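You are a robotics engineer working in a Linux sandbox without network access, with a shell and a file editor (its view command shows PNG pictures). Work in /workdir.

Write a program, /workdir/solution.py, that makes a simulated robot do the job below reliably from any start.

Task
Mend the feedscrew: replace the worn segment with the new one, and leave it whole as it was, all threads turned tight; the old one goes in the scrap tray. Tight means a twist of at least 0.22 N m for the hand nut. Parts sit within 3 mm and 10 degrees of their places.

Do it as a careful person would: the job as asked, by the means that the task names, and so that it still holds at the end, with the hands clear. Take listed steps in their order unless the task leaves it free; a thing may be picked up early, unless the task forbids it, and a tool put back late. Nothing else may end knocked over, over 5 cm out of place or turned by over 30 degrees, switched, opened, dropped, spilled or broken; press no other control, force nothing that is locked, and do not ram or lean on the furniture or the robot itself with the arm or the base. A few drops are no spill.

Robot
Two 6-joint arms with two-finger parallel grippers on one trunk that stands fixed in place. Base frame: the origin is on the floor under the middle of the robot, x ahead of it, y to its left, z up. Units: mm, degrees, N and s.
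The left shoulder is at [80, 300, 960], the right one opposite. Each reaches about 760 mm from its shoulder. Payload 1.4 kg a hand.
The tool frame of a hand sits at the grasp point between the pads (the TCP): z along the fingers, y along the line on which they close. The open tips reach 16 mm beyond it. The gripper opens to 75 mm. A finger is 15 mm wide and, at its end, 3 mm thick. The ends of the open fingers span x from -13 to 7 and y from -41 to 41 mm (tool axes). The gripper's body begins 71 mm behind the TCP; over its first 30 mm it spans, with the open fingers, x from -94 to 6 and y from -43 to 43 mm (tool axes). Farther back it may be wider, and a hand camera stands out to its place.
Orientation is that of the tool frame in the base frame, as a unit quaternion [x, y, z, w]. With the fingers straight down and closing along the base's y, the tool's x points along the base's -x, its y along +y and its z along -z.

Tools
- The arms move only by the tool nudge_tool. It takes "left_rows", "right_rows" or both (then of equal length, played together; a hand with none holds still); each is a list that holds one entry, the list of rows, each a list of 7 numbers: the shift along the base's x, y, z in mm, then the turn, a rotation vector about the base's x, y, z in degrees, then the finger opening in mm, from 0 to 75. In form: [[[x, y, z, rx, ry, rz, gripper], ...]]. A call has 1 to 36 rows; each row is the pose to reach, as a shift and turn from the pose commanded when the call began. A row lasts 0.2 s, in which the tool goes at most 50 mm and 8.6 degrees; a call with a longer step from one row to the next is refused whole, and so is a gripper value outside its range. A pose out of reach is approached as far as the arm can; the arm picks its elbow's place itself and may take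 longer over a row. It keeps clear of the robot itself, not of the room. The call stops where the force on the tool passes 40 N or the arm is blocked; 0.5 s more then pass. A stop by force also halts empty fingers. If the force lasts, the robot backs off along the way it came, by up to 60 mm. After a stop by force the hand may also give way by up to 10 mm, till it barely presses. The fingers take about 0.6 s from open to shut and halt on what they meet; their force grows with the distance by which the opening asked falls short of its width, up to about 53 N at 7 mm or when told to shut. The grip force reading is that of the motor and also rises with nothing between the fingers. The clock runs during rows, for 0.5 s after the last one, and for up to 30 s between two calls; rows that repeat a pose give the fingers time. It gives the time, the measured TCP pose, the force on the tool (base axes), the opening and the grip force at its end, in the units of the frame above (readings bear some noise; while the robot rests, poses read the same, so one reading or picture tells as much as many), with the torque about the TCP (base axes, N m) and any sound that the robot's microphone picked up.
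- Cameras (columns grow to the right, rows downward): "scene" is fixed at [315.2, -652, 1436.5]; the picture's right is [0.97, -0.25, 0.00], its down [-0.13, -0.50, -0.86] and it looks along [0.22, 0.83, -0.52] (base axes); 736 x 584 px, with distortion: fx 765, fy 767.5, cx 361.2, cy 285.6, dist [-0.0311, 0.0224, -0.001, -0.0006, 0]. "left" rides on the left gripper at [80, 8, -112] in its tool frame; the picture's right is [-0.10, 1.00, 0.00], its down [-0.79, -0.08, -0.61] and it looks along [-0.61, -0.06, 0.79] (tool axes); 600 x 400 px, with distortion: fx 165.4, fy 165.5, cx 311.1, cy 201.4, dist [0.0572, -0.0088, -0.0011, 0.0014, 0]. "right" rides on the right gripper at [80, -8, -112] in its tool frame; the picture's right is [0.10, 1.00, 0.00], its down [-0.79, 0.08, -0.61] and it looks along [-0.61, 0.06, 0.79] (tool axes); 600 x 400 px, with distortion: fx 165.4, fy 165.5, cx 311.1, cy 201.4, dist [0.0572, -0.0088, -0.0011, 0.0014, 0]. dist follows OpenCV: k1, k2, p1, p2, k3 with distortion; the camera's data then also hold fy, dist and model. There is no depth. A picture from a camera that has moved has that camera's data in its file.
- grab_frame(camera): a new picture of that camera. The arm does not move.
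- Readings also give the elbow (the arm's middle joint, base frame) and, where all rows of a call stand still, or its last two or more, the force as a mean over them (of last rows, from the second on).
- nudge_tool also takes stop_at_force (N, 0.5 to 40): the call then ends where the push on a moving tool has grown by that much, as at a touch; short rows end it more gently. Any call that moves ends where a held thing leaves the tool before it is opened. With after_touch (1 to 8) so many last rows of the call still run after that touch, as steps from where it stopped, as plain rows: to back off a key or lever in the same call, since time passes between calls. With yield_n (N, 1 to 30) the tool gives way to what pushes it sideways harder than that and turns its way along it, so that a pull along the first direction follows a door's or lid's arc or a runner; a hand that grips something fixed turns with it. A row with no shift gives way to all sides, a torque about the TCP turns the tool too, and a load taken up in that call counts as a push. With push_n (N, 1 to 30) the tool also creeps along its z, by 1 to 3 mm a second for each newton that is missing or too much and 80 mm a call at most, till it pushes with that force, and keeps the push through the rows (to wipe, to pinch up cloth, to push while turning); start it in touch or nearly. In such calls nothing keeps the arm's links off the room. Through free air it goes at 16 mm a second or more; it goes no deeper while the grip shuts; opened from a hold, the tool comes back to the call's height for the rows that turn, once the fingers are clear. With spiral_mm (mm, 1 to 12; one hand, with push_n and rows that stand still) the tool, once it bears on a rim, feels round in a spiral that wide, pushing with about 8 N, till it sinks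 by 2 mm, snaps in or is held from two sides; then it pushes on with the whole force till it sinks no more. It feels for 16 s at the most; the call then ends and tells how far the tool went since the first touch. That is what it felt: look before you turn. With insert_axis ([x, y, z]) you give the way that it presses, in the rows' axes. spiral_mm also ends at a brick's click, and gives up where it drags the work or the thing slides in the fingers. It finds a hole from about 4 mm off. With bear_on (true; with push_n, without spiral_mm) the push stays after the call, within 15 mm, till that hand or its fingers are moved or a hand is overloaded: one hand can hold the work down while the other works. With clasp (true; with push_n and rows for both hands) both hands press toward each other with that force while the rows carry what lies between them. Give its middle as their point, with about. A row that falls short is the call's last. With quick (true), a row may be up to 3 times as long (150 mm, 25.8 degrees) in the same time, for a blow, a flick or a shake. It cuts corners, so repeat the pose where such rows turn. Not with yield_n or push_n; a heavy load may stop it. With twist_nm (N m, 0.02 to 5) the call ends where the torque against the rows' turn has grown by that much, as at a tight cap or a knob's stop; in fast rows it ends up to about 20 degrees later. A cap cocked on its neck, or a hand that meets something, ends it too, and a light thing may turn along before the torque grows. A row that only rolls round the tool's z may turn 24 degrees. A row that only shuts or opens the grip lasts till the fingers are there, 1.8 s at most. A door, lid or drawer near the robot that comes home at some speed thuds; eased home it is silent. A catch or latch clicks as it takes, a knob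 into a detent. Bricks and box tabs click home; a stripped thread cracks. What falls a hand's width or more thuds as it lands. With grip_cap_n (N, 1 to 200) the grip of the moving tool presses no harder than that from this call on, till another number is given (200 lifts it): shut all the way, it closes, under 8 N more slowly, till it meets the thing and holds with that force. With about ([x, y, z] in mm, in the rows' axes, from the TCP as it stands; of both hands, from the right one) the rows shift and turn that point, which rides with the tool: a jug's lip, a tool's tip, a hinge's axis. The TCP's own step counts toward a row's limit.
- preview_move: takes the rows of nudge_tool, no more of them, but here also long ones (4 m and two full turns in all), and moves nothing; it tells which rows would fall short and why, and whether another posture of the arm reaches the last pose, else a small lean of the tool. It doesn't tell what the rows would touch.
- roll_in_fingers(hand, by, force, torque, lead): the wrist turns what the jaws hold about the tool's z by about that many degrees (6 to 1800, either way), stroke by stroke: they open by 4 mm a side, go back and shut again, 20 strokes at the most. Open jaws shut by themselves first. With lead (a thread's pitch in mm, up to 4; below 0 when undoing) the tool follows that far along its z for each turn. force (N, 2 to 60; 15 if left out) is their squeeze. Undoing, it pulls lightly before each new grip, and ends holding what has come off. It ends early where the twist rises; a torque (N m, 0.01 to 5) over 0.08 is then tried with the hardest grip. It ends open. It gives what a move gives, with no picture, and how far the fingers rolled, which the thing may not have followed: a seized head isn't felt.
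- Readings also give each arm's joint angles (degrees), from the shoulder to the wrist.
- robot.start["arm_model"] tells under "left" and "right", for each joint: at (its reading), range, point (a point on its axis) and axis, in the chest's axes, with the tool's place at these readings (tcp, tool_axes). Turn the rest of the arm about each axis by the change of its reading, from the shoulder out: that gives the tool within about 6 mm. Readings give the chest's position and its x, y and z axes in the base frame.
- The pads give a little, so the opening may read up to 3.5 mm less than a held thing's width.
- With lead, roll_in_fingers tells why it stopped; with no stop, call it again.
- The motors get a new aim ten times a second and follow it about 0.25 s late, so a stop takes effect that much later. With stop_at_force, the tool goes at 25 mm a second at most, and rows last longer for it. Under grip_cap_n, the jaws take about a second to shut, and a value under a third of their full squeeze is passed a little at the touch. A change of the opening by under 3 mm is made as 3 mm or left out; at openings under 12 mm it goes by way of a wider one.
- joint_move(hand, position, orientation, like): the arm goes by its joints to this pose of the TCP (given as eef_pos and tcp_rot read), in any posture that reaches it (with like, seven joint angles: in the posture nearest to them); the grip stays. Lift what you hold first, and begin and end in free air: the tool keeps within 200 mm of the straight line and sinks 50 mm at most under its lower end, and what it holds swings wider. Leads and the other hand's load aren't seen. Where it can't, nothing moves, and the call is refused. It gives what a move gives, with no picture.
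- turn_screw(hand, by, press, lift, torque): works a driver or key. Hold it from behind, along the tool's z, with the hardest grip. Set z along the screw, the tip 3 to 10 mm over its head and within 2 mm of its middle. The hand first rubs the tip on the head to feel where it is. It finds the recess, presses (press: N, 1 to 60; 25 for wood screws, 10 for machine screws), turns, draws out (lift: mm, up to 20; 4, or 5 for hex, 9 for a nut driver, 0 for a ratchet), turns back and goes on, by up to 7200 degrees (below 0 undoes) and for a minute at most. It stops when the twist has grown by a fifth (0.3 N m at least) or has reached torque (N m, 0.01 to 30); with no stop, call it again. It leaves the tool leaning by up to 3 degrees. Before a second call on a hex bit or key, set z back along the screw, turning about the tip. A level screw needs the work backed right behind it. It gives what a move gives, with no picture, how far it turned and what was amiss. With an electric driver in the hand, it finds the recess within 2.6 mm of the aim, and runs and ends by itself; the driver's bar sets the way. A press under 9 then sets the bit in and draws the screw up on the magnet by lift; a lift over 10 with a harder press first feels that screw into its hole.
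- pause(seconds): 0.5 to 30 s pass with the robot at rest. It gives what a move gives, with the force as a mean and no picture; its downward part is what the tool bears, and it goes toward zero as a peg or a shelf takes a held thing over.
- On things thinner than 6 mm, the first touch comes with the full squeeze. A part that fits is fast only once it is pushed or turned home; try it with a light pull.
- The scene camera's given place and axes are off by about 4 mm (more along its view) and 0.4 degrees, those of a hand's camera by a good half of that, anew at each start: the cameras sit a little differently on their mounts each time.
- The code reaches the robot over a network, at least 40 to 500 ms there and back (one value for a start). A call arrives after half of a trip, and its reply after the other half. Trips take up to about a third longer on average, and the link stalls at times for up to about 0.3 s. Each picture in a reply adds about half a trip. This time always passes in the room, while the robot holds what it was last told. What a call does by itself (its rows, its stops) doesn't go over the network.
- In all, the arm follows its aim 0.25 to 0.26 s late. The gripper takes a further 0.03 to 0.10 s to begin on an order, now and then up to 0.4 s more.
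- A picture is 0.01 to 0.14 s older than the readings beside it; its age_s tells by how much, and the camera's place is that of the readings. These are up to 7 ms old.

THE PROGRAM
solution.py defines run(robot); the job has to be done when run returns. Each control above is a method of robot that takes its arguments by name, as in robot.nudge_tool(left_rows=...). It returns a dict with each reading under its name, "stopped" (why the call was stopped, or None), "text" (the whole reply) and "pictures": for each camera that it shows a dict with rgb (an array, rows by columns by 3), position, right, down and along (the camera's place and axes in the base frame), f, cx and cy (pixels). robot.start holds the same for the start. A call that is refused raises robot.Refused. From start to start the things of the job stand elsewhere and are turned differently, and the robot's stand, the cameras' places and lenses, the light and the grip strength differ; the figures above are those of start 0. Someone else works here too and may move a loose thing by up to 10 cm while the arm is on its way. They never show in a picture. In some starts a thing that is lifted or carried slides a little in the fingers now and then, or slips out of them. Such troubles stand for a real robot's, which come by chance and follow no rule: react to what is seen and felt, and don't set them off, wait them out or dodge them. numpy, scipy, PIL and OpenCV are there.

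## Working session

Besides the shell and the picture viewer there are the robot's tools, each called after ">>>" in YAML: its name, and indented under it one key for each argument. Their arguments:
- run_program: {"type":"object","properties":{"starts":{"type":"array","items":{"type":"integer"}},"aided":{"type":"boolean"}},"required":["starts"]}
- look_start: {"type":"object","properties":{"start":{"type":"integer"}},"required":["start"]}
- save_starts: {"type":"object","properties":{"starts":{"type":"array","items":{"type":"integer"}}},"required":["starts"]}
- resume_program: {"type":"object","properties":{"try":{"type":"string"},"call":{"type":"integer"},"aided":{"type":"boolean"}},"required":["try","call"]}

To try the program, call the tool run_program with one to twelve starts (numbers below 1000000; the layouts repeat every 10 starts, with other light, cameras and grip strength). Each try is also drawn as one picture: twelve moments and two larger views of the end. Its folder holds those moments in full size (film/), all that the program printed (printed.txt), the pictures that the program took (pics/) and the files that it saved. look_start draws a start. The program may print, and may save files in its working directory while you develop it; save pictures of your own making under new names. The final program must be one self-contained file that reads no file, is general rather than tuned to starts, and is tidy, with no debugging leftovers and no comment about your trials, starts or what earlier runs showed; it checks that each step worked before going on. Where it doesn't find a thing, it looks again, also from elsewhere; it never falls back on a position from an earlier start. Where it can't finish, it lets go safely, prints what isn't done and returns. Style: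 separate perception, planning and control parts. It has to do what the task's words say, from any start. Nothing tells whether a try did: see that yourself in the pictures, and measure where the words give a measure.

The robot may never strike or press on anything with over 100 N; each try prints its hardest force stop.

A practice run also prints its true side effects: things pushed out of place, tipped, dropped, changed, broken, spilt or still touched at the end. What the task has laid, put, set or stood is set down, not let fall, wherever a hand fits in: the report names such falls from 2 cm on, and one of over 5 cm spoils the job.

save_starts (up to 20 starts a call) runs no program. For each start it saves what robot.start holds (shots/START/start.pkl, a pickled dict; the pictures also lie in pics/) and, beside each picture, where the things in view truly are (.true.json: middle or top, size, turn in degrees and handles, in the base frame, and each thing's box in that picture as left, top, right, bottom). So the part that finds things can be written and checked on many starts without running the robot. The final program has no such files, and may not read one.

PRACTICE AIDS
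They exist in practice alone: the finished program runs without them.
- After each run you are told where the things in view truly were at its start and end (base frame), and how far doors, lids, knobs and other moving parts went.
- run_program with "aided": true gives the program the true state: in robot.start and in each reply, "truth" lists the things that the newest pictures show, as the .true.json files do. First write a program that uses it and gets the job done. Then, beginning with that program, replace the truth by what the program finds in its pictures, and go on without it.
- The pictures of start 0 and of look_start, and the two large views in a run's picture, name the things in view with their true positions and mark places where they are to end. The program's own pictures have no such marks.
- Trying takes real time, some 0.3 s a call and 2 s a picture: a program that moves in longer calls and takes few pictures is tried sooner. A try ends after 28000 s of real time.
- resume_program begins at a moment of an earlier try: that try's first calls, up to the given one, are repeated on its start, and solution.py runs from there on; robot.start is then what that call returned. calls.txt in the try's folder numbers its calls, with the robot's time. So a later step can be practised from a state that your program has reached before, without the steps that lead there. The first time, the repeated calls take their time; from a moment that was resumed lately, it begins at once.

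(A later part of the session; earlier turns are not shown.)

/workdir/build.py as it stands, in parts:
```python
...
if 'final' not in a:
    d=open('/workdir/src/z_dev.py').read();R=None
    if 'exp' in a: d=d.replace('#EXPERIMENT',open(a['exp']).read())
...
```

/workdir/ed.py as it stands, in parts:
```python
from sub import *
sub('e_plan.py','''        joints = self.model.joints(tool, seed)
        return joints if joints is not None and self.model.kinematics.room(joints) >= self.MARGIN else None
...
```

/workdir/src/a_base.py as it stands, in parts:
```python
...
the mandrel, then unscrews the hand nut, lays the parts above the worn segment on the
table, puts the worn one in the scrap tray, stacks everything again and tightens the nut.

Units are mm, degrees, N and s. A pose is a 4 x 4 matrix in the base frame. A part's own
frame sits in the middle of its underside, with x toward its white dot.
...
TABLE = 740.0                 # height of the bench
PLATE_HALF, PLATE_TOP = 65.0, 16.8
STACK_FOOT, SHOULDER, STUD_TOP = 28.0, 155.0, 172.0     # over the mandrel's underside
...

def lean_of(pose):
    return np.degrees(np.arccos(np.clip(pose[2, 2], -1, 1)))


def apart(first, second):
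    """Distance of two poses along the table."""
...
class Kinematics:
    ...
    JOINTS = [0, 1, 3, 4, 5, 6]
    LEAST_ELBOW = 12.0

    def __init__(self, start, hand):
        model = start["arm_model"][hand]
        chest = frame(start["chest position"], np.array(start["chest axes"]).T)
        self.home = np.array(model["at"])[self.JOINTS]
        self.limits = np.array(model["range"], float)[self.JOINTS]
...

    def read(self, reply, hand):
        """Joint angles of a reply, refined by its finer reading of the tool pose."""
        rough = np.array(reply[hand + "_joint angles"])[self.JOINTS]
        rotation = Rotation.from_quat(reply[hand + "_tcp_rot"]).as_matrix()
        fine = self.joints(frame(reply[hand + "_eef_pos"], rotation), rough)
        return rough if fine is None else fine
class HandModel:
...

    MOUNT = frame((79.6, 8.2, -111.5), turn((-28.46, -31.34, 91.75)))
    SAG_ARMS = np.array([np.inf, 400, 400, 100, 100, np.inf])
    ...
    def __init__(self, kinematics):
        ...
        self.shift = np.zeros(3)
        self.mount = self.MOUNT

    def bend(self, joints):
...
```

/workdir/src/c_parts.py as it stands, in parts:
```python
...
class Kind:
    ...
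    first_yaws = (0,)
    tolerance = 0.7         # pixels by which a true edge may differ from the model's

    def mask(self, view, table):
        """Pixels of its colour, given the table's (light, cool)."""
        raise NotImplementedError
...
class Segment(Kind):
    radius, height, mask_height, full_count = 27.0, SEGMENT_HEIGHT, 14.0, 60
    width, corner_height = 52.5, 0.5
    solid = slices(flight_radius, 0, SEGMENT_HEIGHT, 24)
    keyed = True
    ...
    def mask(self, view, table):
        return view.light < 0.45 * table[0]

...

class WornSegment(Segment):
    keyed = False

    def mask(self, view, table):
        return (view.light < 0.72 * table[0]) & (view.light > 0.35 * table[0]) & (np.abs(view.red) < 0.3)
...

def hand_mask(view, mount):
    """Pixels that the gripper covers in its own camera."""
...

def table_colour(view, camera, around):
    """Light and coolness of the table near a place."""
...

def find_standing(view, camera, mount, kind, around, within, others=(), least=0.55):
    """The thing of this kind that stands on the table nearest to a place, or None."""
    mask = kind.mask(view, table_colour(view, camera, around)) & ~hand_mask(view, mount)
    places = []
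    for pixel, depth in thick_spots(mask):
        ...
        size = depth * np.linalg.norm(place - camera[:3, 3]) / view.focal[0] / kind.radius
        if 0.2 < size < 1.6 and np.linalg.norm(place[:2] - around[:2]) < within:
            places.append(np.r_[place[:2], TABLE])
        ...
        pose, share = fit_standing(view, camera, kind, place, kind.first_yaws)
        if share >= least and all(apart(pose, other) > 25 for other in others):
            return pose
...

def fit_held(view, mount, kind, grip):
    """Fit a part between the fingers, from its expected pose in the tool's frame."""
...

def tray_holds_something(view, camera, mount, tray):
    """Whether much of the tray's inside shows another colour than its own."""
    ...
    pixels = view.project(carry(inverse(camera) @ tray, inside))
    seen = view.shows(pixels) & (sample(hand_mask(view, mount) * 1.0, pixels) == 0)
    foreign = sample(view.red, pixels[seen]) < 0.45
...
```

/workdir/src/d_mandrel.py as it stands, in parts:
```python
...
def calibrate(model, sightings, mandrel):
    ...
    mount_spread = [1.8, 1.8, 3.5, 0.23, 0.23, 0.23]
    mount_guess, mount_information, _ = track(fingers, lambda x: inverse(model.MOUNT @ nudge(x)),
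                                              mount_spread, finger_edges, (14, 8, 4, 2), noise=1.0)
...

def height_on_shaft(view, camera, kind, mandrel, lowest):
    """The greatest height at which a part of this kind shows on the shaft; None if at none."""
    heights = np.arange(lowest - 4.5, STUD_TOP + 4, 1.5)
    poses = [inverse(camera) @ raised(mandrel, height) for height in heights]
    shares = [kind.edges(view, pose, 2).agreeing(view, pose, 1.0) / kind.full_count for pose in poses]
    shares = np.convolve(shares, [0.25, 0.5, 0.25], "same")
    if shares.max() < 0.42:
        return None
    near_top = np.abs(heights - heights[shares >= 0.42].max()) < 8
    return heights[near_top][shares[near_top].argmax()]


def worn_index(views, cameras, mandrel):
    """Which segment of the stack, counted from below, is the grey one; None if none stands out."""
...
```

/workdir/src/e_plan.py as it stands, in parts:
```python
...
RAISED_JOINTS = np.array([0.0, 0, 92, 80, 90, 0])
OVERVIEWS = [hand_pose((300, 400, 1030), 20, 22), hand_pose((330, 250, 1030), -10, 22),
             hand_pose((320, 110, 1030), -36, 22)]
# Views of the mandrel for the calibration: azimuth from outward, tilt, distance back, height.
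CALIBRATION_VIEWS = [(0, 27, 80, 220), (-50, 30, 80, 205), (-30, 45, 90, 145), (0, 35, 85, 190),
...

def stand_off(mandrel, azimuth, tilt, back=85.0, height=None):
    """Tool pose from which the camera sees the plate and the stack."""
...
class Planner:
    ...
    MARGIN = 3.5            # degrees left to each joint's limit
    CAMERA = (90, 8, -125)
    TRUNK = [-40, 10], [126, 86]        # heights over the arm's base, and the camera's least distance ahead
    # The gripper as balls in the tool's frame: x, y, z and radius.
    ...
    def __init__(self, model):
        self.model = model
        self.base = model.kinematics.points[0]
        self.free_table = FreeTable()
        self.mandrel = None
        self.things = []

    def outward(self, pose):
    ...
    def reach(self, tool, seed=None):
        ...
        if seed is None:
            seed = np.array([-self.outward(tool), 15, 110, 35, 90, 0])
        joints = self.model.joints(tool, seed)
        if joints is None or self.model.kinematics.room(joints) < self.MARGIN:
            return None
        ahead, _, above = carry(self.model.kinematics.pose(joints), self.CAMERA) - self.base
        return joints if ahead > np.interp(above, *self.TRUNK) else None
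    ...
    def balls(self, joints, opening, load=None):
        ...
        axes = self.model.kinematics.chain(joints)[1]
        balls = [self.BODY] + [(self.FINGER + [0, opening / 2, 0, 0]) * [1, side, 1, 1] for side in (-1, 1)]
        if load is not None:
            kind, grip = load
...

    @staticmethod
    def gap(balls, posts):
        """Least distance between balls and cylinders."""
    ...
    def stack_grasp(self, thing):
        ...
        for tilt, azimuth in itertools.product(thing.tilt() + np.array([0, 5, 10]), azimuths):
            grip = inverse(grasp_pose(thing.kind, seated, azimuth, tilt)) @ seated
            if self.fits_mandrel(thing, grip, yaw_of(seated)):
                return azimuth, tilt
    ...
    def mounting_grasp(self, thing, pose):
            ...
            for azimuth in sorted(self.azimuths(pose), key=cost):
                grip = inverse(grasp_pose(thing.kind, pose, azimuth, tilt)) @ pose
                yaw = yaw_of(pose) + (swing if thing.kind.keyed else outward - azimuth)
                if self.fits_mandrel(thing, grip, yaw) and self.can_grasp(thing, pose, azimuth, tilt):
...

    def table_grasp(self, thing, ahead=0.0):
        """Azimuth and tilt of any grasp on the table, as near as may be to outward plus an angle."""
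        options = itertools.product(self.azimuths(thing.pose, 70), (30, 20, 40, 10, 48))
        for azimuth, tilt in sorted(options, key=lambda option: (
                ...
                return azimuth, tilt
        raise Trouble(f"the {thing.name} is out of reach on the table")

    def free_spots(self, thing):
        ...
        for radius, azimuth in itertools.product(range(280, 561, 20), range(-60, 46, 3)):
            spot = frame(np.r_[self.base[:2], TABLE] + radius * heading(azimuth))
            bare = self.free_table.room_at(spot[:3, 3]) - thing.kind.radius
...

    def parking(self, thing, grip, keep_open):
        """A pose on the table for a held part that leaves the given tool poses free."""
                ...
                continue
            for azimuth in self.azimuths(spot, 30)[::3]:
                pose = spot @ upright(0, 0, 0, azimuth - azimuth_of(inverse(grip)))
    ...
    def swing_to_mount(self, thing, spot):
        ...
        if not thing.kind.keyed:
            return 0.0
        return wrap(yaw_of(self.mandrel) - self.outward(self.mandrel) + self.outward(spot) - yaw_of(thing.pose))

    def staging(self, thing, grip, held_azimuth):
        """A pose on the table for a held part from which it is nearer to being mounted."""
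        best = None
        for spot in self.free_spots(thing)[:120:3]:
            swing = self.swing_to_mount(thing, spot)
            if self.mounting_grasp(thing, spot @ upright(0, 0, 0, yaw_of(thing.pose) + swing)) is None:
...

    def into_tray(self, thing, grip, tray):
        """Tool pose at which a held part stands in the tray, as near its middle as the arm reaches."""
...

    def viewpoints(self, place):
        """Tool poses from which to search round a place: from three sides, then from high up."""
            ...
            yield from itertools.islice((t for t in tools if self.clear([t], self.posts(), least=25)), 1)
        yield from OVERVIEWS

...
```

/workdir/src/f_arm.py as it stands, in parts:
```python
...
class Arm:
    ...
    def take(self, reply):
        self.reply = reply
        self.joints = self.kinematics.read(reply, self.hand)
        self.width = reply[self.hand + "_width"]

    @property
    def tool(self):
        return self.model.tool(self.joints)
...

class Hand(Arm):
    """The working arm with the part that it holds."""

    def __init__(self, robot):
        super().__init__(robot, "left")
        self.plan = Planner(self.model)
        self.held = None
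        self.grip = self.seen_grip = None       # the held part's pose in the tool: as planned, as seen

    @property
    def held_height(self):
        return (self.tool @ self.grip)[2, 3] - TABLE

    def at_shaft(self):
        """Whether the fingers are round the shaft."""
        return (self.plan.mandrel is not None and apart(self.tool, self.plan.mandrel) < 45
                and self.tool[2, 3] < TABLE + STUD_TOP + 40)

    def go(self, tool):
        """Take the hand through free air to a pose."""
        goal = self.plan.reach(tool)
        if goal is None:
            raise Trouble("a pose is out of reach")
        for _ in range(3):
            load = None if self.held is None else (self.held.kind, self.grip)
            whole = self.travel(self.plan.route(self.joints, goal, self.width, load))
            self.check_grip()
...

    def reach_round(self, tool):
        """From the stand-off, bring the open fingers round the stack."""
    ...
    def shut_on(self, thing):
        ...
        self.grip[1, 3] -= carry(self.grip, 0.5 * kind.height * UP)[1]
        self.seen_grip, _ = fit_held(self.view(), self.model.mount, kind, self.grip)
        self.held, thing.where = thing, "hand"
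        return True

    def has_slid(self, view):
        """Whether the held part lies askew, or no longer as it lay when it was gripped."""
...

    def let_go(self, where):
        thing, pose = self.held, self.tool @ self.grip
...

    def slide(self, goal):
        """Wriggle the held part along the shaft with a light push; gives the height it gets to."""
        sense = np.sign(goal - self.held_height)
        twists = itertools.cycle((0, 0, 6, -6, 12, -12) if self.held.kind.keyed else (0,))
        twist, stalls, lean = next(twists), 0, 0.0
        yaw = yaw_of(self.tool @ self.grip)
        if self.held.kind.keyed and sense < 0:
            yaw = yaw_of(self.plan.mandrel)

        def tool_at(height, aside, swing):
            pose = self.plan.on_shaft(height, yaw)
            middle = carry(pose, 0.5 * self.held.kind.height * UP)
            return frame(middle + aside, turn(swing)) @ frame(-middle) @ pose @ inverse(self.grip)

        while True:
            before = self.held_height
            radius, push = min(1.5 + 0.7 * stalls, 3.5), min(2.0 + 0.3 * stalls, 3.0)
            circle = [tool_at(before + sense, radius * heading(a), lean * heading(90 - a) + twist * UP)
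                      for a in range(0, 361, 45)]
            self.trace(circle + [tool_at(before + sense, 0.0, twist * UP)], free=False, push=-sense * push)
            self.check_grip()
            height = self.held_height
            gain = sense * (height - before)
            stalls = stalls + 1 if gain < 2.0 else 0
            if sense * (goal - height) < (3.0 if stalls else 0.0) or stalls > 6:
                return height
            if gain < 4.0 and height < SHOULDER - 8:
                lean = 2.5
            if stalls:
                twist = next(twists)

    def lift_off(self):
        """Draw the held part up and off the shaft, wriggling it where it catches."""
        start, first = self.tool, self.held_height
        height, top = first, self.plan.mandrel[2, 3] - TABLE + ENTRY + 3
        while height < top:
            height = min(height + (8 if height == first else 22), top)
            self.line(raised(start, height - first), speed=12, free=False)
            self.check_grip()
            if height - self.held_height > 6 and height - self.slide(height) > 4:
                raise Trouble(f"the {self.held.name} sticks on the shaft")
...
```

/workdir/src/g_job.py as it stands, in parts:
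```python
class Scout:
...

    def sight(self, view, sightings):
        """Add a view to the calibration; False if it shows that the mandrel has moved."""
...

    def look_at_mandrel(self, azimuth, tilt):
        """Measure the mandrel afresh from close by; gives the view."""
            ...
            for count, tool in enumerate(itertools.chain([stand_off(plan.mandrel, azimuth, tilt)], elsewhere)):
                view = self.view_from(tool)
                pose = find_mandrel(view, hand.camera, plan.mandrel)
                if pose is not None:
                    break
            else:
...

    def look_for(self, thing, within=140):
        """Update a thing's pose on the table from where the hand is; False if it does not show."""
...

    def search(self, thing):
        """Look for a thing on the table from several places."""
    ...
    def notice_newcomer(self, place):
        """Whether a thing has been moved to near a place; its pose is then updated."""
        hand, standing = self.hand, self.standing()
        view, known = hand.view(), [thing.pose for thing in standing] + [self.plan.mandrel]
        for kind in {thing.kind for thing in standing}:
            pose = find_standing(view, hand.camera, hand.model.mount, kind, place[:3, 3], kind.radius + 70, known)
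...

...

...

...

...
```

```bash
cd /workdir && cp -r src src_v2 && cat > ed2.py <<'E'
from sub import *
# ---- base
sub('a_base.py','''def lean_of(pose):
    return np.degrees(np.arccos(np.clip(pose[2, 2], -1, 1)))


''','')
sub('a_base.py','''table, puts the worn one in the scrap tray, stacks everything again and tightens the nut.
''','''table, puts the worn one in the scrap tray, stacks everything again and tightens the nut.
If the tray is beyond its reach, the right arm takes the worn segment there at the end.
''')
sub('a_base.py','LEAST_ELBOW = 12.0','LEAST_ELBOW = 22.0      # a straighter arm misreads the force on its tool')
sub('a_base.py','''        model = start["arm_model"][hand]
''','''        model = start["arm_model"][hand]
        self.hand, self.side = hand, 1 if hand == "left" else -1
''')
sub('a_base.py','''    def read(self, reply, hand):
        """Joint angles of a reply, refined by its finer reading of the tool pose."""
        rough = np.array(reply[hand + "_joint angles"])[self.JOINTS]
        rotation = Rotation.from_quat(reply[hand + "_tcp_rot"]).as_matrix()
        fine = self.joints(frame(reply[hand + "_eef_pos"], rotation), rough)''','''    def read(self, reply):
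        """Joint angles of a reply, refined by its finer reading of the tool pose."""
        rough = np.array(reply[self.hand + "_joint angles"])[self.JOINTS]
        rotation = Rotation.from_quat(reply[self.hand + "_tcp_rot"]).as_matrix()
        fine = self.joints(frame(reply[self.hand + "_eef_pos"], rotation), rough)''')
sub('a_base.py','    MOUNT = frame(','    LEFT_MOUNT = frame(')
sub('a_base.py','''        self.mount = self.MOUNT
''','''        side = kinematics.side
        self.mount = self.usual_mount = np.diag([1, side, 1, 1]) @ self.LEFT_MOUNT @ np.diag([side, 1, 1, 1])
''')
s=open('src/d_mandrel.py').read().replace('model.MOUNT','model.usual_mount');open('src/d_mandrel.py','w').write(s)

# ---- parts
sub('c_parts.py','''    tolerance = 0.7         # pixels by which a true edge may differ from the model's
''','''    tolerance = 0.7         # pixels by which a true edge may differ from the model's
    share_on_shaft = 0.35   # the least share of its edges that shows when it sits on the shaft
    width_play = 3.0        # by how much the fingers may shut further on a good grip
''')
sub('c_parts.py','''        return 0.0


class Segment(Kind):''','''        return 0.0

    def roll(self, width, azimuth):
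        """Angle by which the part has rolled about the hand's heading, as the opening tells."""
        return 0.0


class Segment(Kind):''')
sub('c_parts.py','''    width, corner_height = 52.5, 0.5
''','''    width, width_play, corner_height, share_on_shaft = 52.6, 1.6, 0.5, 0.42
''')
sub('c_parts.py','''    @staticmethod
    def dot(view, pose):''','''    def roll(self, width, azimuth):
        """The pads bear on crests of unlike height, so the side of the lower one sinks."""
        left_crest = (SEGMENT_HEIGHT * (azimuth + 270) / 360 - 2.5) % SEGMENT_HEIGHT
        return np.clip((self.width - width) / 0.3, 0, 10) * (-1 if left_crest < SEGMENT_HEIGHT / 2 else 1)

    @staticmethod
    def dot(view, pose):''')
sub('c_parts.py','''class WornSegment(Segment):
    keyed = False
''','''class WornSegment(Segment):
    keyed = False
    share_on_shaft = 0.46
''')
span('c_parts.py','def hand_mask','def table_colour','''def hull_mask(view, solids):
    """Pixels that convex solids cover, each given by points in the camera's frame."""
    mask = np.zeros(view.light.shape, np.uint8)
    for points in solids:
        pixels = view.project(points[points[:, 2] > 1])
        if len(pixels):
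            cv2.fillConvexPoly(mask, cv2.convexHull(np.round(pixels).astype(np.int32)), 1)
    return cv2.dilate(mask, np.ones((5, 5), np.uint8)) > 0


def hand_mask(view, mount):
    """Pixels that the gripper covers in its own camera."""
    finger = np.array([[8, -1, 17], [8, 4, 17], [-5, -1, 17], [-60, -1, -62], [13, 31, -66], [8, -1, -71]])
    body = np.array([[x, y, z] for x in (-40, 30) for y in (-50, 50) for z in (-64, -150)])
    solids = [(finger + [0, view.opening / 2, 0]) * [1, side, 1] for side in (-1, 1)] + [body]
    return hull_mask(view, [carry(inverse(mount), points) for points in solids])


def post_mask(view, pose, radius, height):
    """Pixels that an upright cylinder covers, given its pose in the camera's frame."""
    solid = slices(lambda angle, _: np.full(angle.shape, radius), 0, height, 12)
    return hull_mask(view, [carry(pose, solid.reshape(-1, 3))])


''')
span('c_parts.py','def find_standing','    places = []','''def find_standing(view, camera, hidden, kind, around, within, others=()):
    """The thing of this kind that stands on the table nearest to a place, or None."""
    mask = kind.mask(view, table_colour(view, camera, around)) & ~hidden
''')
sub('c_parts.py','if share >= least and','if share >= 0.55 and')
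span('c_parts.py','def fit_held','def tray_holds','')
sub('c_parts.py','def tray_holds_something(view, camera, mount, tray):','def tray_holds_something(view, camera, hidden, tray):')
sub('c_parts.py','sample(hand_mask(view, mount) * 1.0, pixels)','sample(hidden * 1.0, pixels)')
span('d_mandrel.py','def height_on_shaft','def worn_index','''def height_on_shaft(view, camera, kind, mandrel, lowest):
    """The height at which a part of this kind shows on the shaft; None if at none."""
    heights = np.arange(lowest - 4.5, (NUT_LOOSE if kind is NUT else SHOULDER) + 5, 1.5)
    poses = [inverse(camera) @ raised(mandrel, height) for height in heights]
    shares = [kind.edges(view, pose, 2).agreeing(view, pose, 1.0) / kind.full_count for pose in poses]
    shares = np.convolve(shares, [0.25, 0.5, 0.25], "same")
    return heights[shares.argmax()] if shares.max() >= kind.share_on_shaft else None


''')

# ---- plan
span('e_plan.py','OVERVIEWS = ','# Views of','''OVERVIEWS = {"left": [hand_pose((300, 400, 1030), 20, 22), hand_pose((330, 250, 1030), -10, 22),
                      hand_pose((320, 110, 1030), -36, 22)],
             "right": [hand_pose((330, -250, 1030), 10, 22), hand_pose((320, -110, 1030), 36, 22)]}
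''')
sub('e_plan.py','''    CAMERA = (90, 8, -125)
''','''    LEAST_ELBOW = 34.0
    CAMERA = np.array([90, 8, -125])
''')
sub('e_plan.py','''        self.model = model
        self.base = model.kinematics.points[0]
        self.free_table = FreeTable()
        self.mandrel = None
        self.things = []
''','''        self.model, self.side = model, model.kinematics.side
        self.base = model.kinematics.points[0]
        self.overviews = OVERVIEWS[model.kinematics.hand]
        self.free_table = FreeTable()
        self.mandrel = None
        self.things = []

    def adopt(self, other):
        """Take over what the other arm knows of the bench."""
        self.free_table, self.mandrel, self.things = other.free_table, other.mandrel, other.things
''')
sub('e_plan.py','seed = np.array([-self.outward(tool), 15','seed = np.array([-self.side * self.outward(tool), 15')
sub('e_plan.py','''self.model.kinematics.room(joints) < self.MARGIN:
            return None
        ahead, _, above = carry(self.model.kinematics.pose(joints), self.CAMERA) - self.base''','''self.model.kinematics.room(joints) < self.MARGIN or joints[2] < self.LEAST_ELBOW:
            return None
        ahead, _, above = carry(self.model.kinematics.pose(joints), self.CAMERA * [1, self.side, 1]) - self.base''')
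sub('e_plan.py','''        balls = [self.BODY] + [(self.FINGER + [0, opening / 2, 0, 0]) * [1, side, 1, 1] for side in (-1, 1)]
''','''        balls = [self.BODY * [1, self.side, 1, 1]]
        balls += [(self.FINGER + [0, opening / 2, 0, 0]) * [1, side, 1, 1] for side in (-1, 1)]
''')
sub('e_plan.py','''        """Azimuth and tilt of any grasp on the table, as near as may be to outward plus an angle."""''','''        """Azimuth and tilt of a grasp on the table, as near as may be to outward plus an angle; or None."""''')
sub('e_plan.py','''        raise Trouble(f"the {thing.name} is out of reach on the table")
''','''        return None
''')
sub('e_plan.py','+ radius * heading(azimuth))','+ radius * heading(self.side * azimuth))')
span('e_plan.py','    def parking','            for azimuth in self.azimuths(spot, 30)','''    def parking(self, thing, grip, keep_open, taker):
        """A pose on the table for a held part that leaves tool poses free and suits the arm that is to take it."""
        lanes = [self.balls(joints, OPEN) for joints in map(self.reach, keep_open) if joints is not None]
        for spot in self.free_spots(thing):
            post = np.array([[*spot[:2, 3], thing.kind.radius, TABLE + thing.kind.height]])
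            if any(self.gap(lane, post) < 25 for lane in lanes):
                continue
            if taker is not self and not taker.can_grasp(thing, spot, taker.outward(spot), 30):
                continue
''')
span('e_plan.py','    def into_tray','    def viewpoints','''    def into_tray(self, grip, tray):
        """Tool pose at which a part held so stands in the tray; None if that is out of reach."""
        toward = unit(np.r_[self.base[:2] - tray.pose[:2, 3], 0])
        for nearer, azimuth in itertools.product((0, 8), self.azimuths(tray.pose, 40)):
            spot = np.r_[tray.pose[:2, 3], TABLE + TRAY_FLOOR] + nearer * toward
            tool = upright(*spot, azimuth - azimuth_of(inverse(grip))) @ inverse(grip)
            if self.clear([raised(tool, HOVER), tool], self.posts(but=[tray])):
                return tool
        return None

    def can_scrap(self, thing, tray):
        """Whether this arm can take a part from the table to the tray."""
        grasp = self.table_grasp(thing)
        if grasp is None:
            return False
        return self.into_tray(inverse(grasp_pose(thing.kind, thing.pose, *grasp)) @ thing.pose, tray) is not None

    def tray_view(self, tool, load):
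        """Tool pose from which the tray shows under a held part, given the pose in the tray."""
        for back in (40, 60, 20, 0):
            view = frame(110 * UP - back * heading(azimuth_of(tool))) @ tool
            if self.clear([view], self.posts(), load=load):
                return view
        return raised(tool, HOVER)

''')
sub('e_plan.py','yield from OVERVIEWS','yield from self.overviews')

# ---- arm
sub('f_arm.py','self.kinematics.read(reply, self.hand)','self.kinematics.read(reply)')
span('f_arm.py','class Hand(Arm)','    @property\n    def held_height','''class Hand(Arm):
    """An arm with its plan and the part that it holds."""

    def __init__(self, robot, hand):
        super().__init__(robot, hand)
        self.plan = Planner(self.model)
        self.calibrated = False
        self.held = None
        self.grip = None        # the held part's pose in the tool's frame as it was gripped

    @property
    def load(self):
        return None if self.held is None else (self.held.kind, self.grip)

    @property
    def rolled_grip(self):
        """The held part's pose in the tool's frame as it lies now."""
        kind, azimuth = self.held.kind, azimuth_of(inverse(self.grip))
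        middle = 0.5 * kind.height * UP
        return self.grip @ frame(middle, turn(kind.roll(self.width, azimuth) * heading(azimuth))) @ frame(-middle)

    @property
    def holds_askew(self):
        return self.width < self.held.kind.width - self.held.kind.width_play

''')
sub('f_arm.py','''            load = None if self.held is None else (self.held.kind, self.grip)
            whole = self.travel(self.plan.route(self.joints, goal, self.width, load))''','''            whole = self.travel(self.plan.route(self.joints, goal, self.width, self.load))''')
sub('f_arm.py','''    def reach_round(self, tool):''','''    def retire(self):
        """Take the hand up and to its own side."""
        self.go(self.model.tool(RAISED_JOINTS))

    def reach_round(self, tool):''')
sub('f_arm.py','''        self.seen_grip, _ = fit_held(self.view(), self.model.mount, kind, self.grip)
''','')
span('f_arm.py','    def has_slid','    def let_go','')
span('f_arm.py','    def slide',None,'''    def slide(self, goal):
        """Wriggle the held part along the shaft with a light push; gives the height it gets to."""
        farthest, kind = self.held_height, self.held.kind
        sense = np.sign(goal - farthest)
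        twists = itertools.cycle((0, 0, 6, -6, 12, -12) if kind.keyed else (0,))
        twist, stalls, lean = next(twists), 0, 0.0
        yaw = yaw_of(self.plan.mandrel if kind.keyed and sense < 0 else self.tool @ self.grip)

        def tool_at(height, aside, swing):
            pose = self.plan.on_shaft(height, yaw)
            middle = carry(pose, 0.5 * kind.height * UP)
            return frame(middle + aside, turn(swing)) @ frame(-middle) @ pose @ inverse(self.rolled_grip)

        while True:
            ahead = self.held_height + sense
            radius, push = min(1.5 + 0.7 * stalls, 3.5), min(2.0 + 0.3 * stalls, 4.0)
            circle = [tool_at(ahead, radius * heading(a), lean * heading(90 - a) + twist * UP)
                      for a in range(0, 361, 45)]
            self.trace(circle + [tool_at(ahead, 0.0, twist * UP)], free=False, push=-sense * push)
            self.check_grip()
            height = self.held_height
            gain = sense * (height - farthest)
            farthest, stalls = (height, 0) if gain >= 2.0 else (farthest, stalls + 1)
            if sense * (goal - height) < (3.0 if stalls else 0.0) or stalls > 7:
                return height
            if gain < 4.0 and height < SHOULDER - 8:
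                lean = 2.5
            if stalls:
                twist = next(twists)

    def lift_off(self):
        """Draw the held part up and off the shaft, wriggling it where it catches."""
        start, first = self.tool @ self.grip, self.held_height
        height, top = first, self.plan.mandrel[2, 3] - TABLE + ENTRY + 3
        while height < top:
            height = min(height + (8 if height == first else 22), top)
            pose = upright(*start[:2, 3], TABLE + height, yaw_of(start))
            self.line(pose @ inverse(self.rolled_grip), speed=12, free=False)
            self.check_grip()
            if height - self.held_height > 6 and height - self.slide(height) > 4:
                raise Trouble(f"the {self.held.name} sticks on the shaft")
        self.back_off()
''')
E
python ed2.py && sed -i "s/KIN.read(\([^,]*\),'left')/KIN.read(\1)/" dv.py tl.py t5.py && grep -n "KIN.read" *.py | head
```

```text
dv.py:6:def mkview(e): return View(e['pic'],KIN.read(e['r']),e['r']['left_width'])
t5.py:11:        T=model_of(e).tool(KIN.read(r));P=T@e['grip'];c=carry(P,[0,0,14])
tl.py:7:        r=e['r'];q=KIN.read(r);T=model_of(e).tool(q);rows=e['kw'].get('left_rows',[[[0]*7]])[0]
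```

```bash
cd /workdir && cat > ed3.py <<'E'
from sub import *
G='g_job.py'
span(G,'    def sight(self','    def look_at_mandrel','''    def hidden(self, view):
        """Pixels of a view in which the hand, its load or the feedscrew hides the table."""
        hand, model = self.hand, self.hand.model
        to_camera = inverse(model.camera(view.joints))
        mask = hand_mask(view, model.mount) | post_mask(view, to_camera @ self.plan.mandrel, 30, STUD_TOP + 12)
        if hand.held is not None:
            mask |= post_mask(view, inverse(model.mount) @ hand.grip, hand.held.kind.radius, hand.held.kind.height)
        return mask

    def find(self, view, kind, around, within, others=()):
        camera = self.hand.model.camera(view.joints)
        return find_standing(view, camera, self.hidden(view), kind, around[:3, 3], within, others)

    def sight(self, view, sightings):
        """Add a view of the mandrel to the calibration."""
        hand, plan = self.hand, self.plan
        sighting = refine_sighting(view, inverse(hand.camera) @ plan.mandrel) if sightings else None
        sighting = sighting or sight_mandrel(view, hand.camera)
        if sighting is not None:
            sightings.append(sighting)
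            plan.mandrel, misfits = calibrate(hand.model, sightings, hand.camera @ inverse(sighting.camera))
            if misfits.max() > 10:
                raise Trouble("the mandrel has been moved")

    def calibrate(self):
        """Find the mandrel and calibrate the hand on it; gives all views and those of the mandrel."""
        plan = self.plan

        def tour():
            yield from plan.overviews
            if plan.mandrel is not None:
                yield from plan.calibration_views()

        views, sightings = [], []
        for tool in tour():
            views.append(self.view_from(tool))
            self.sight(views[-1], sightings)
        if len(sightings) < 4:
            raise Trouble("the feedscrew was not found")
        self.hand.calibrated = True
        return views, sightings

    def survey(self):
        """Find the things of the job; gives them from the nut down, then the new segment and the tray."""
        plan, model = self.plan, self.hand.model
        views, sightings = self.calibrate()
        plan.free_table = FreeTable()
        for view in views:
            plan.free_table.add(view, model.camera(view.joints), model.mount, plan.mandrel[:3, 3])
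        worn = worn_index([s.view for s in sightings], [plan.mandrel @ s.camera for s in sightings], plan.mandrel)
        if worn is None:
            raise Trouble("no worn segment was seen on the mandrel")

        def stacked(name, kind, seat, level=None):
            return Thing(name, kind, plan.on_shaft(seat), "stack", seat, level or seat)

        def loose(name, kind, seat=0.0):
            """A thing on the table, at the first place on which two views agree."""
            found = []
            for pose in (self.find(view, kind, plan.mandrel, 400) for view in views):
                if pose is not None:
                    if any(apart(pose, earlier) < 20 for earlier in found):
                        return Thing(name, kind, pose, "table", seat)
                    found.append(pose)
            return Thing(name, kind, found[0] if found else plan.mandrel, "lost", seat)

        seats = STACK_FOOT + SEGMENT_HEIGHT * np.arange(SEGMENTS)
        return [stacked("hand nut", NUT, NUT_LOOSE, NUT_SEAT), stacked("end collar", COLLAR, COLLAR_SEAT),
                *(stacked(f"segment {k + 1}", SEGMENT, seats[k]) for k in range(SEGMENTS - 1, worn, -1)),
                stacked("worn segment", WORN, seats[worn]), loose("new segment", SEGMENT, seats[worn]),
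                loose("scrap tray", TRAY)]

''')
span(G,'    def look_for','    def search','''    def look_for(self, thing, within=140, view=None):
        """Update a thing's pose on the table from where the hand is; False if it does not show."""
        others = [other.pose for other in self.standing() if other is not thing] + [self.plan.mandrel]
        pose = self.find(view or self.hand.view(), thing.kind, thing.pose, within, others)
        if pose is not None:
            thing.pose, thing.where = pose, "table"
        return pose is not None

''')
sub(G,'''            pose = find_standing(view, hand.camera, hand.model.mount, kind, place[:3, 3], kind.radius + 70, known)
''','''            pose = self.find(view, kind, place, kind.radius + 70, known)
''')
sub(G,'''        hand, standing = self.hand, self.standing()
        view, known = hand.view(),''','''        standing = self.standing()
        view, known = self.hand.view(),''')
sub(G,'''            if tray_holds_something(self.view_from(tool), self.hand.camera, self.hand.model.mount, tray.pose):
''','''            view = self.view_from(tool)
            self.look_for(tray, view=view)
            if tray_holds_something(view, self.hand.camera, self.hidden(view), tray.pose):
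''')
sub(G,'''            self.lag = self.swing(self.azimuth - 4, speed=3, free=False)
            self.twist = self.hand.reply["left_moment"][2]
            if self.lag > self.TIGHT_LAG and (self.twist > self.TIGHT_TWIST or self.lag > 1.7 * self.TIGHT_LAG):
                self.swing(self.azimuth + self.lag, speed=3, free=False)
''','''            lag = self.swing(self.azimuth - 4, speed=3, free=False)
            if lag > self.TIGHT_LAG and (self.hand.twist > self.TIGHT_TWIST or lag > 1.7 * self.TIGHT_LAG):
                self.swing(self.azimuth + lag, speed=3, free=False)
''')
sub('f_arm.py','''        self.width = reply[self.hand + "_width"]
''','''        self.width, self.twist = reply[self.hand + "_width"], reply[self.hand + "_moment"][2]
''')
sub(G,'''        self.robot = robot
        self.hand = Hand(robot)
        self.plan, self.scout = self.hand.plan, Scout(self.hand)
        self.troubles = (Trouble, robot.Refused)
''','''        self.hand, self.idle = Hand(robot, "left"), Hand(robot, "right")
        self.troubles = (Trouble, robot.Refused)
        self.nut = self.above = self.worn = self.new = self.tray = None

    @property
    def plan(self):
        return self.hand.plan

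    @property
    def scout(self):
        return Scout(self.hand)
''')
span(G,'    def park(self)','    def check_on_shaft','''    def park(self):
        """Lay the held part aside; the worn segment where the other hand can take it as well."""
        hand, plan, new = self.hand, self.plan, self.new
        grasp = plan.mounting_grasp(new, new.pose) if new.where == "table" else None
        keep_open = [] if grasp is None else [grasp_pose(SEGMENT, new.pose, *grasp)]
        self.idle.plan.adopt(plan)
        taker = self.idle.plan if hand.held is self.worn else plan
        self.lay_down(lambda: plan.parking(hand.held, hand.grip, keep_open, taker))

    def lay_in_tray(self):
        """Set the held part down in the tray, or on the table if the tray is out of reach."""
        hand, plan, tray = self.hand, self.plan, self.tray
        confirmed = False
        for _ in range(5):
            expected, tool = tray.pose, plan.into_tray(hand.grip, tray)
            if tool is None:
                return self.park()
            if confirmed:
                hand.go(raised(tool, 40))
                return hand.set_down(tool, "tray")
            hand.go(plan.tray_view(tool, hand.load))
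            if self.scout.look_for(tray):
                confirmed = apart(tray.pose, expected) < 30
            else:
                self.scout.search(tray)
        raise Trouble("the scrap tray does not stay in its place")

''')
sub(G,'''        if hand.has_slid(self.scout.look_at_mandrel(azimuth, tilt)):
''','''        self.scout.look_at_mandrel(azimuth, tilt)
        if hand.holds_askew:
''')
sub(G,'''None if thing.kind.keyed else facing) @ inverse(hand.grip)''','''None if thing.kind.keyed else facing) @ inverse(hand.rolled_grip)''')
sub(G,'''        self.lag = hand.slide(thing.seat) - thing.seat
        if self.lag > 3:
''','''        if hand.slide(thing.seat) > thing.seat + 3:
''')
sub(G,'''        for arm in (Arm(self.robot, "right"), self.hand):
            arm.opening = OPEN
            if arm.tool[2, 3] < 1000 and self.plan.mandrel is None:
                arm.travel([RAISED_JOINTS])
''','''        for hand in (self.idle, self.hand):
            hand.opening = OPEN
            if hand.tool[2, 3] < 1000 and self.plan.mandrel is None:
                hand.travel([RAISED_JOINTS])
''')
sub(G,'''            self.pick_up(thing, lambda: plan.table_grasp(
                thing, np.clip(-0.5 * plan.swing_to_mount(thing, thing.pose), -50, 50)))
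''','''            if not self.pick_up(thing, lambda: plan.table_grasp(
                    thing, np.clip(-0.5 * plan.swing_to_mount(thing, thing.pose), -50, 50))):
                raise Trouble(f"the {thing.name} is out of reach")
''')
span(G,'    def scrap(self)','    def mount(self','''    def remove_worn(self):
        if self.worn.where == "stack":
            self.take_off(self.worn)
            self.lay_in_tray()

    def scrap(self):
        """See that the worn segment lies in the tray; from the table, the hand that can takes it there."""
        worn, tray = self.worn, self.tray
        if worn.where == "table":
            if not self.plan.can_scrap(worn, tray):
                self.hand.retire()
                self.hand, self.idle = self.idle, self.hand
                self.plan.adopt(self.idle.plan)
            if not self.hand.calibrated:
                self.scout.calibrate()
            if self.pick_up(worn, lambda: self.plan.table_grasp(worn)):
                self.lay_in_tray()
        if worn.where != "tray":
            raise Trouble("the hand does not get the worn segment to the tray")
        if not self.scout.tray_is_filled(tray):
            worn.where = "lost"
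            raise Trouble("the worn segment does not show in the tray")

''')
sub(G,'''        turner = self.turner = NutTurner(self.hand, self.scout, self.nut)
        turner.tighten()
''','''        NutTurner(self.hand, self.scout, self.nut).tighten()
''')
sub(G,'''                ("put the worn segment in the scrap tray", self.scrap),
''','''                ("take off the worn segment", self.remove_worn),
''')
sub(G,'''("tighten the hand nut", self.tighten)]''','''("tighten the hand nut", self.tighten),
                ("put the worn segment in the scrap tray", self.scrap)]''')
sub(G,'''                if hand.held is not None:
                    hand.let_go("stack")
''','''                if hand.held is not None:
                    hand.slide(hand.held.seat)
                    hand.let_go("stack")
''')
sub(G,'return self.hand.go(OVERVIEWS[1])','return self.hand.retire()')
sub('e_plan.py','''    def viewpoints(self''','''    def calibration_views(self):
        """Tool poses round the mandrel, farther back where it is hard to reach."""
        for swing, tilt, back, height in CALIBRATION_VIEWS:
            azimuth = self.outward(self.mandrel) + swing
            tools = [stand_off(self.mandrel, azimuth, tilt, back + more, height) for more in (0, 50, 100)]
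            yield from itertools.islice((t for t in tools if self.clear([t], self.posts(), least=20)), 1)

    def viewpoints(self''')
# ---- dev harness
Z='z_dev.py'
sub(Z,"'left joints allow',","'stops so far','left joints allow',")
span(Z,'def chg(h)','hook(Scout,\'look_at_mandrel','''_cal=calibrate
def calibrate(*a):
    r=_cal(*a);WATCH['mis']=r[1];return r
hook(Scout,'calibrate',lambda j,r:say('calib',j.hand.hand,WATCH['mis'],versus('mandrel',j.plan.mandrel,172),j.hand.model.offsets,loud=j.hand.hand=='right'))
hook(Job,'survey',lambda j,r:say('survey','new',j.new.where,versus('segment',j.new.pose,28),'tray',j.tray.where,versus('scrap tray',j.tray.pose,28)))
hook(Hand,'slide',lambda h,r,g:say(' slide to',round(g),'got',round(r,1),'w',h.width))
''')
span(Z,"hook(Hand,'has_slid'","hook(Hand,'shut_on'","")
sub(Z,",r and f'seen {h.seen_grip[:3,3]-h.grip[:3,3]} {turn_vector(h.seen_grip@inverse(h.grip))}'","")
sub(Z,"say(' put on lag',round(j.lag,1),","say(' put on',")
span(Z,"hook(NutTurner,'pull_up'","def snapshot","""def _sw(j,r,*a):
    WATCH['sw']=WATCH.get('sw',[])[-1:]+[(round(float(r),1),j.hand.twist)]
hook(NutTurner,'swing',_sw)
hook(NutTurner,'pull_up',lambda j,r:say(' pull up',r,WATCH['sw'][0],round(j.nut.level,1),loud=True))
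""")
span(Z,"def snapshot","def experiment",'''def snapshot(job,k):
    d=dict(hands=[dict(hand={k:v for k,v in vars(h).items() if k not in('kinematics','model','robot','reply','plan','held')},
           model={k:v for k,v in vars(h.model).items() if k!='kinematics'},kin=vars(h.kinematics)) for h in(job.hand,job.idle)],table=np.packbits(job.plan.free_table.bare),mandrel=job.plan.mandrel,
           things=[(t.name,type(t.kind).__name__,t.pose,t.where,t.seat,t.level) for t in job.plan.things],k=k)
    STATES[PX[0].n]=pickle.dumps(d)
def restore(job,b):
    d=pickle.loads(b)
    for h,s in zip((job.hand,job.idle),d['hands']):
        vars(h).update(s['hand']);vars(h.model).update(s['model']);vars(h.kinematics).update(s['kin']);h.take(h.robot.start)
    job.plan.mandrel=d['mandrel']
    ft=job.plan.free_table;ft.bare=np.unpackbits(d['table'])[:ft.bare.size].reshape(ft.SHAPE)>0;ft.room=ft.CELL*cv2.distanceTransform(ft.bare.astype(np.uint8),cv2.DIST_L2,5)
    K={type(k).__name__:k for k in(SEGMENT,WORN,COLLAR,NUT,TRAY)};T=job.plan.things=[Thing(n,K[k],*rest) for n,k,*rest in d['things']]
    job.nut,*job.above,job.worn,job.new,job.tray=T;job.hand.held=next((t for t in T if t.where=='hand'),None);return d['k']
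''')
sub(Z,"e.update(model=","e.update(side=h.hand,model=")
E
python ed3.py && python build.py && python undefined.py; cat > t10.py <<'E'
from t6 import *
KR=Kinematics(START,'right');print(KR.pose(RAISED_JOINTS)[:3,3],KIN.pose(RAISED_JOINTS)[:3,3],HandModel(KR).mount[:3,3],turn_vector(HandModel(KR).mount))
LAY={0:(530,226,606,-64),1:(517,212,621,6),2:(426,221,508,-3),3:(482,56,538,-131),4:(517,151,567,-25),5:(493,38,556,-192),6:(498,225,508,44),7:(514,114,527,-98),8:(495,71,590,-153),9:(486,59,464,-129)}
for k,(a,b,c,d) in LAY.items():
    o=[]
    for K in(KIN,KR):
        pl=Planner(HandModel(K));pl.mandrel=upright(a,b,740);tray=Thing('t',TRAY,upright(c,d,740),'table');pl.things=[tray]
        for tilt in(48,30):
            P=upright(0,0,0);g=inverse(grasp_pose(SEGMENT,P,0,tilt))@P;T=pl.into_tray(g,tray)
            o.append(None if T is None else int(pl.reach(raised(T,65))[2]))
        o.append(f'cal{len(list(pl.calibration_views()))} ov{[pl.reach(t) is not None for t in pl.overviews].count(True)} {pl.reach(pl.model.tool(RAISED_JOINTS)) is not None}')
    print(k,o)
E
python t10.py
```

```text
undefined set()
unused {'__len__', '_', 'run', '__getattr__', '__add__'}
unknown attrs set()
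[ 316.9 -300.  1031.3] [ 316.9  300.  1031.3] [  79.6   -8.2 -111.5] [-30.5 -27.7  81.1]
0 [55, None, 'cal7 ov3 True', 84, 42, 'cal5 ov2 True']
1 [67, None, 'cal7 ov3 True', 64, None, 'cal5 ov2 True']
2 [102, 73, 'cal6 ov3 True', 103, 75, 'cal5 ov2 True']
3 [61, None, 'cal7 ov3 True', 112, 87, 'cal7 ov2 True']
4 [81, 35, 'cal7 ov3 True', 90, 55, 'cal5 ov2 True']
5 [None, None, 'cal7 ov3 True', 112, 86, 'cal7 ov2 True']
6 [110, 83, 'cal7 ov3 True', 94, 62, 'cal5 ov2 True']
7 [76, None, 'cal7 ov3 True', 112, 86, 'cal5 ov2 True']
8 [None, None, 'cal7 ov3 True', 99, 69, 'cal7 ov2 True']
9 [86, 47, 'cal7 ov3 True', 131, 109, 'cal7 ov2 True']
```

```bash
cd /workdir && cat > ed4.py <<'E'
from sub import *
P='e_plan.py';G='g_job.py'
sub(P,'def table_grasp(self, thing, ahead=0.0):','def table_grasp(self, thing, ahead=0.0, tilts=(30, 20, 40, 10, 48)):')
sub(P,'self.azimuths(thing.pose, 70), (30, 20, 40, 10, 48))','self.azimuths(thing.pose, 70), tilts)')
span(P,'    def can_scrap','    def tray_view','''    def scrapping_grasp(self, thing, tray):
        """Azimuth and tilt of a grasp on the table that also puts the part in the tray; or None."""
        for tilt in (35, 42, 48, 25, 15):
            grasp = self.table_grasp(thing, tilts=[tilt])
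            if grasp is not None and self.into_tray(grip_of(thing.kind, thing.pose, *grasp), tray) is not None:
                return grasp
        return None

''')
sub(P,'''def stand_off(''','''def grip_of(kind, pose, azimuth, tilt):
    """A part's pose in the frame of the tool that grasps it so."""
    return inverse(grasp_pose(kind, pose, azimuth, tilt)) @ pose


def stand_off(''')
sub(P,'''            grip = inverse(grasp_pose(thing.kind, seated, azimuth, tilt)) @ seated
            if self.fits_mandrel(thing, grip, yaw_of(seated)):''','''            if self.fits_mandrel(thing, grip_of(thing.kind, seated, azimuth, tilt), yaw_of(seated)):''')
sub(P,'grip = inverse(grasp_pose(thing.kind, pose, azimuth, tilt)) @ pose\n                yaw','grip = grip_of(thing.kind, pose, azimuth, tilt)\n                yaw')
sub(P,'taker.outward(spot), 30)','taker.outward(spot), USUAL_TILT)')
sub(G,'if not self.plan.can_scrap(worn, tray):','if self.plan.scrapping_grasp(worn, tray) is None:')
sub(G,'lambda: self.plan.table_grasp(worn)','lambda: self.plan.scrapping_grasp(worn, tray)')
E
python ed4.py && python build.py && python undefined.py
cat > t11.py <<'E'
from t6 import *
# replay the survey's loose-thing search on logged views
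for r in sorted(glob.glob('runs/028_start3*')):
    P=pics(r[5:]);e=[p for p in P if p['tag'] is not None][0];V=[p for p in P if p['tag'] is None]
    class H: held=None;model=model_of(e);plan=planner(e)
    sc=Scout(H);o=[];t0=time.time()
    for K,n in((SEGMENT,'segment'),(TRAY,'scrap tray')):
        tr=min(truth(V[2],n) or truth(V[1],n),key=lambda t:t['centre'][2])['centre']
        o.append([None if p is None else int(np.linalg.norm(p[:2,3]-tr[:2])) for p in(sc.find(mkview(v),K,e['mandrel'],400) for v in V[:6])])
    print(r[-2:],*o,round(time.time()-t0))
E
python t11.py
```

```text
undefined set()
unused {'__getattr__', '__add__', '_', '__len__', 'run'}
unknown attrs set()
30 [2, 3, None, 3, None, None] [2, 8, 9, 5, 23, 17] 2
31 [1, 0, None, 2, None, None] [4, 6, 7, 7, None, 20] 2
33 [None, 3, 2, None, 3, None] [None, 3, 8, 3, None, None] 3
34 [3, 0, None, 559, None, None] [10, 4, 8, 6, None, 12] 2
35 [8, 3, 0, None, None, None] [None, 1, 10, 7, None, None] 3
36 [3, 1, None, 2, None, 4] [3, 5, 3, 4, 6, 9] 3
37 [None, 2, 3, None, 2, None] [None, 9, 12, 10, None, 12] 3
38 [5, 2, 428, None, None, None] [None, 0, 7, 5, None, None] 2
39 [7, 2, 0, None, None, None] [None, 3, 5, 5, None, 10] 3
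```

```bash
cd /workdir && cat > t12.py <<'E'
from t6 import *
# phantoms: every kind in every survey view, compared with the truth
ims=[]
for r in sorted(glob.glob('runs/028_start3*')):
    P=pics(r[5:]);e=[p for p in P if p['tag'] is not None][0];V=[p for p in P if p['tag'] is None]
    class H: held=None;model=model_of(e);plan=planner(e)
    sc=Scout(H);o=[];real=[frame(t['centre']) for v in V for t in v['truth'] if t['name']=='segment' and 'centre' in t and t['centre'][2]<760][:1]
    for i,p in enumerate(V):
        v=mkview(p)
        for K in(SEGMENT,WORN,COLLAR,NUT):
            f=sc.find(v,K,e['mandrel'],450,real+[e['mandrel']])
            if f is not None:
                o.append(f'{i}{type(K).__name__[:3]}{f[:2,3].round()}');q=inverse(H.model.camera(v.joints))@f;c=v.project(q[None,:3,3])[0].astype(int)
                im=show(p['pic'],v,q,K.edges(v,q,2),[c[0]-33,c[1]-33,c[0]+33,c[1]+33],2);cv2.putText(im,r[-2:]+type(K).__name__[:3],(2,14),0,.5,(255,0,255),1);ims.append(im)
    print(r[-2:],*o)
cv2.imwrite('v/a.png',grid(ims[:36],9))
E
python t12.py
```

```text
30 0Wor[879. -19.] 2Nut[895. 323.]
31 1Seg[893. -15.] 2Nut[912. 318.]
33 2Nut[798. 179.] 3Nut[802. 188.]
34 2Nut[797. 260.] 3Seg[785. -76.] 3Wor[786. -76.] 3Nut[802. 259.] 4Nut[920. 127.] 9Seg[787. -36.]
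35 2Nut[839. 212.] 3Nut[847. 228.]
36 0Wor[763. -26.] 4Nut[779. 271.] 9Wor[768.  10.]
37 3Nut[806. 328.]
38 2Seg[813.  81.] 2Nut[833. 218.] 3Nut[845. 229.]
39 2Nut[796. 198.] 3Nut[804. 206.] 7Seg[ 450. -176.]
```

View /workdir/v/a.png

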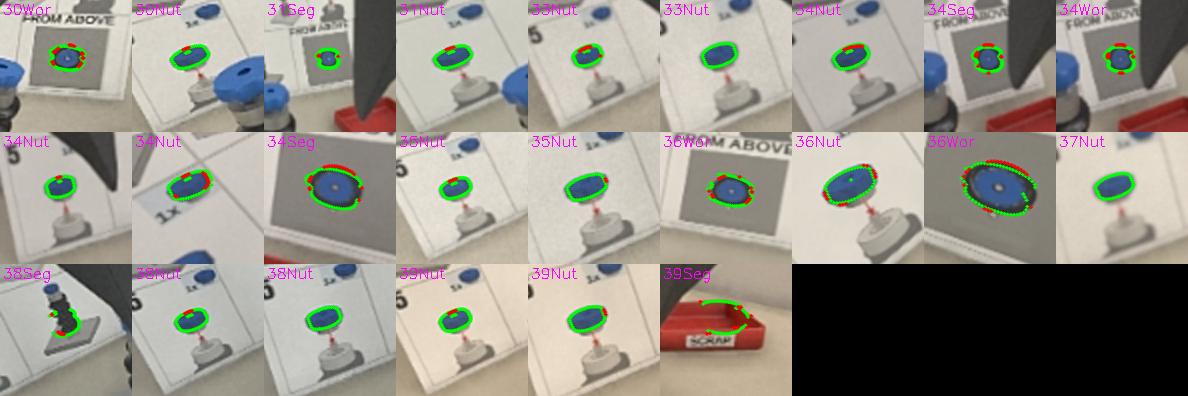

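```bash
cd /workdir && cat > ed5.py <<'E'
from sub import *
sub('a_base.py','''PLATE_HALF, PLATE_TOP''','''FARTHEST = 710.0              # no arm reaches a thing that stands farther ahead
PLATE_HALF, PLATE_TOP''') if 'FARTHEST' not in open('src/a_base.py').read() else 0
sub('c_parts.py','if 0.2 < size < 1.6 and np.linalg','if 0.2 < size < 1.6 and place[0] < FARTHEST and np.linalg')
sub('c_parts.py','return view.light < 0.45 * table[0]','return (view.light < 0.45 * table[0]) & (view.red < 0.55)')
E
python ed5.py && python t12.py; python t11.py; python build.py
```

```text
30
31
33
34
35
36
37
38
39
30 [2, 3, None, 3, None, None] [2, 8, 9, 5, 23, 17] 1
31 [1, 0, None, 2, None, None] [4, 6, 7, 7, None, 20] 1
33 [None, 3, 2, None, 3, None] [None, 3, 8, 3, None, None] 1
34 [3, 0, None, None, None, None] [10, 4, 8, 6, None, 12] 1
35 [8, 3, 0, None, None, None] [None, 1, 10, 7, None, None] 1
36 [3, 1, None, 2, None, 4] [3, 5, 3, 4, 6, 9] 1
37 [None, 2, 3, None, 2, None] [None, 9, 12, 10, None, 12] 1
38 [5, 2, None, None, None, None] [None, 0, 7, 5, None, None] 1
39 [7, 2, 0, None, None, None] [None, 3, 5, 5, None, 10] 1Traceback (most recent call last):
  File "/workdir/t12.py", line 16, in <module>
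    cv2.imwrite('v/a.png',grid(ims[:36],9))
                          ~~~~^^^^^^^^^^^^
  File "/workdir/cam.py", line 41, in grid
    return np.vstack([np.hstack(ims[k:k+n]) for k in range(0,len(ims),n)])
           ~~~~~~~~~^^^^^^^^^^^^^^^^^^^^^^^^^^^^^^^^^^^^^^^^^^^^^^^^^^^^^^
    return _nx.concatenate(arrs, 0, dtype=dtype, casting=casting)
           ~~~~~~~~~~~~~~~^^^^^^^^^^^^^^^^^^^^^^^^^^^^^^^^^^^^^^^
ValueError: need at least one array to concatenate
```

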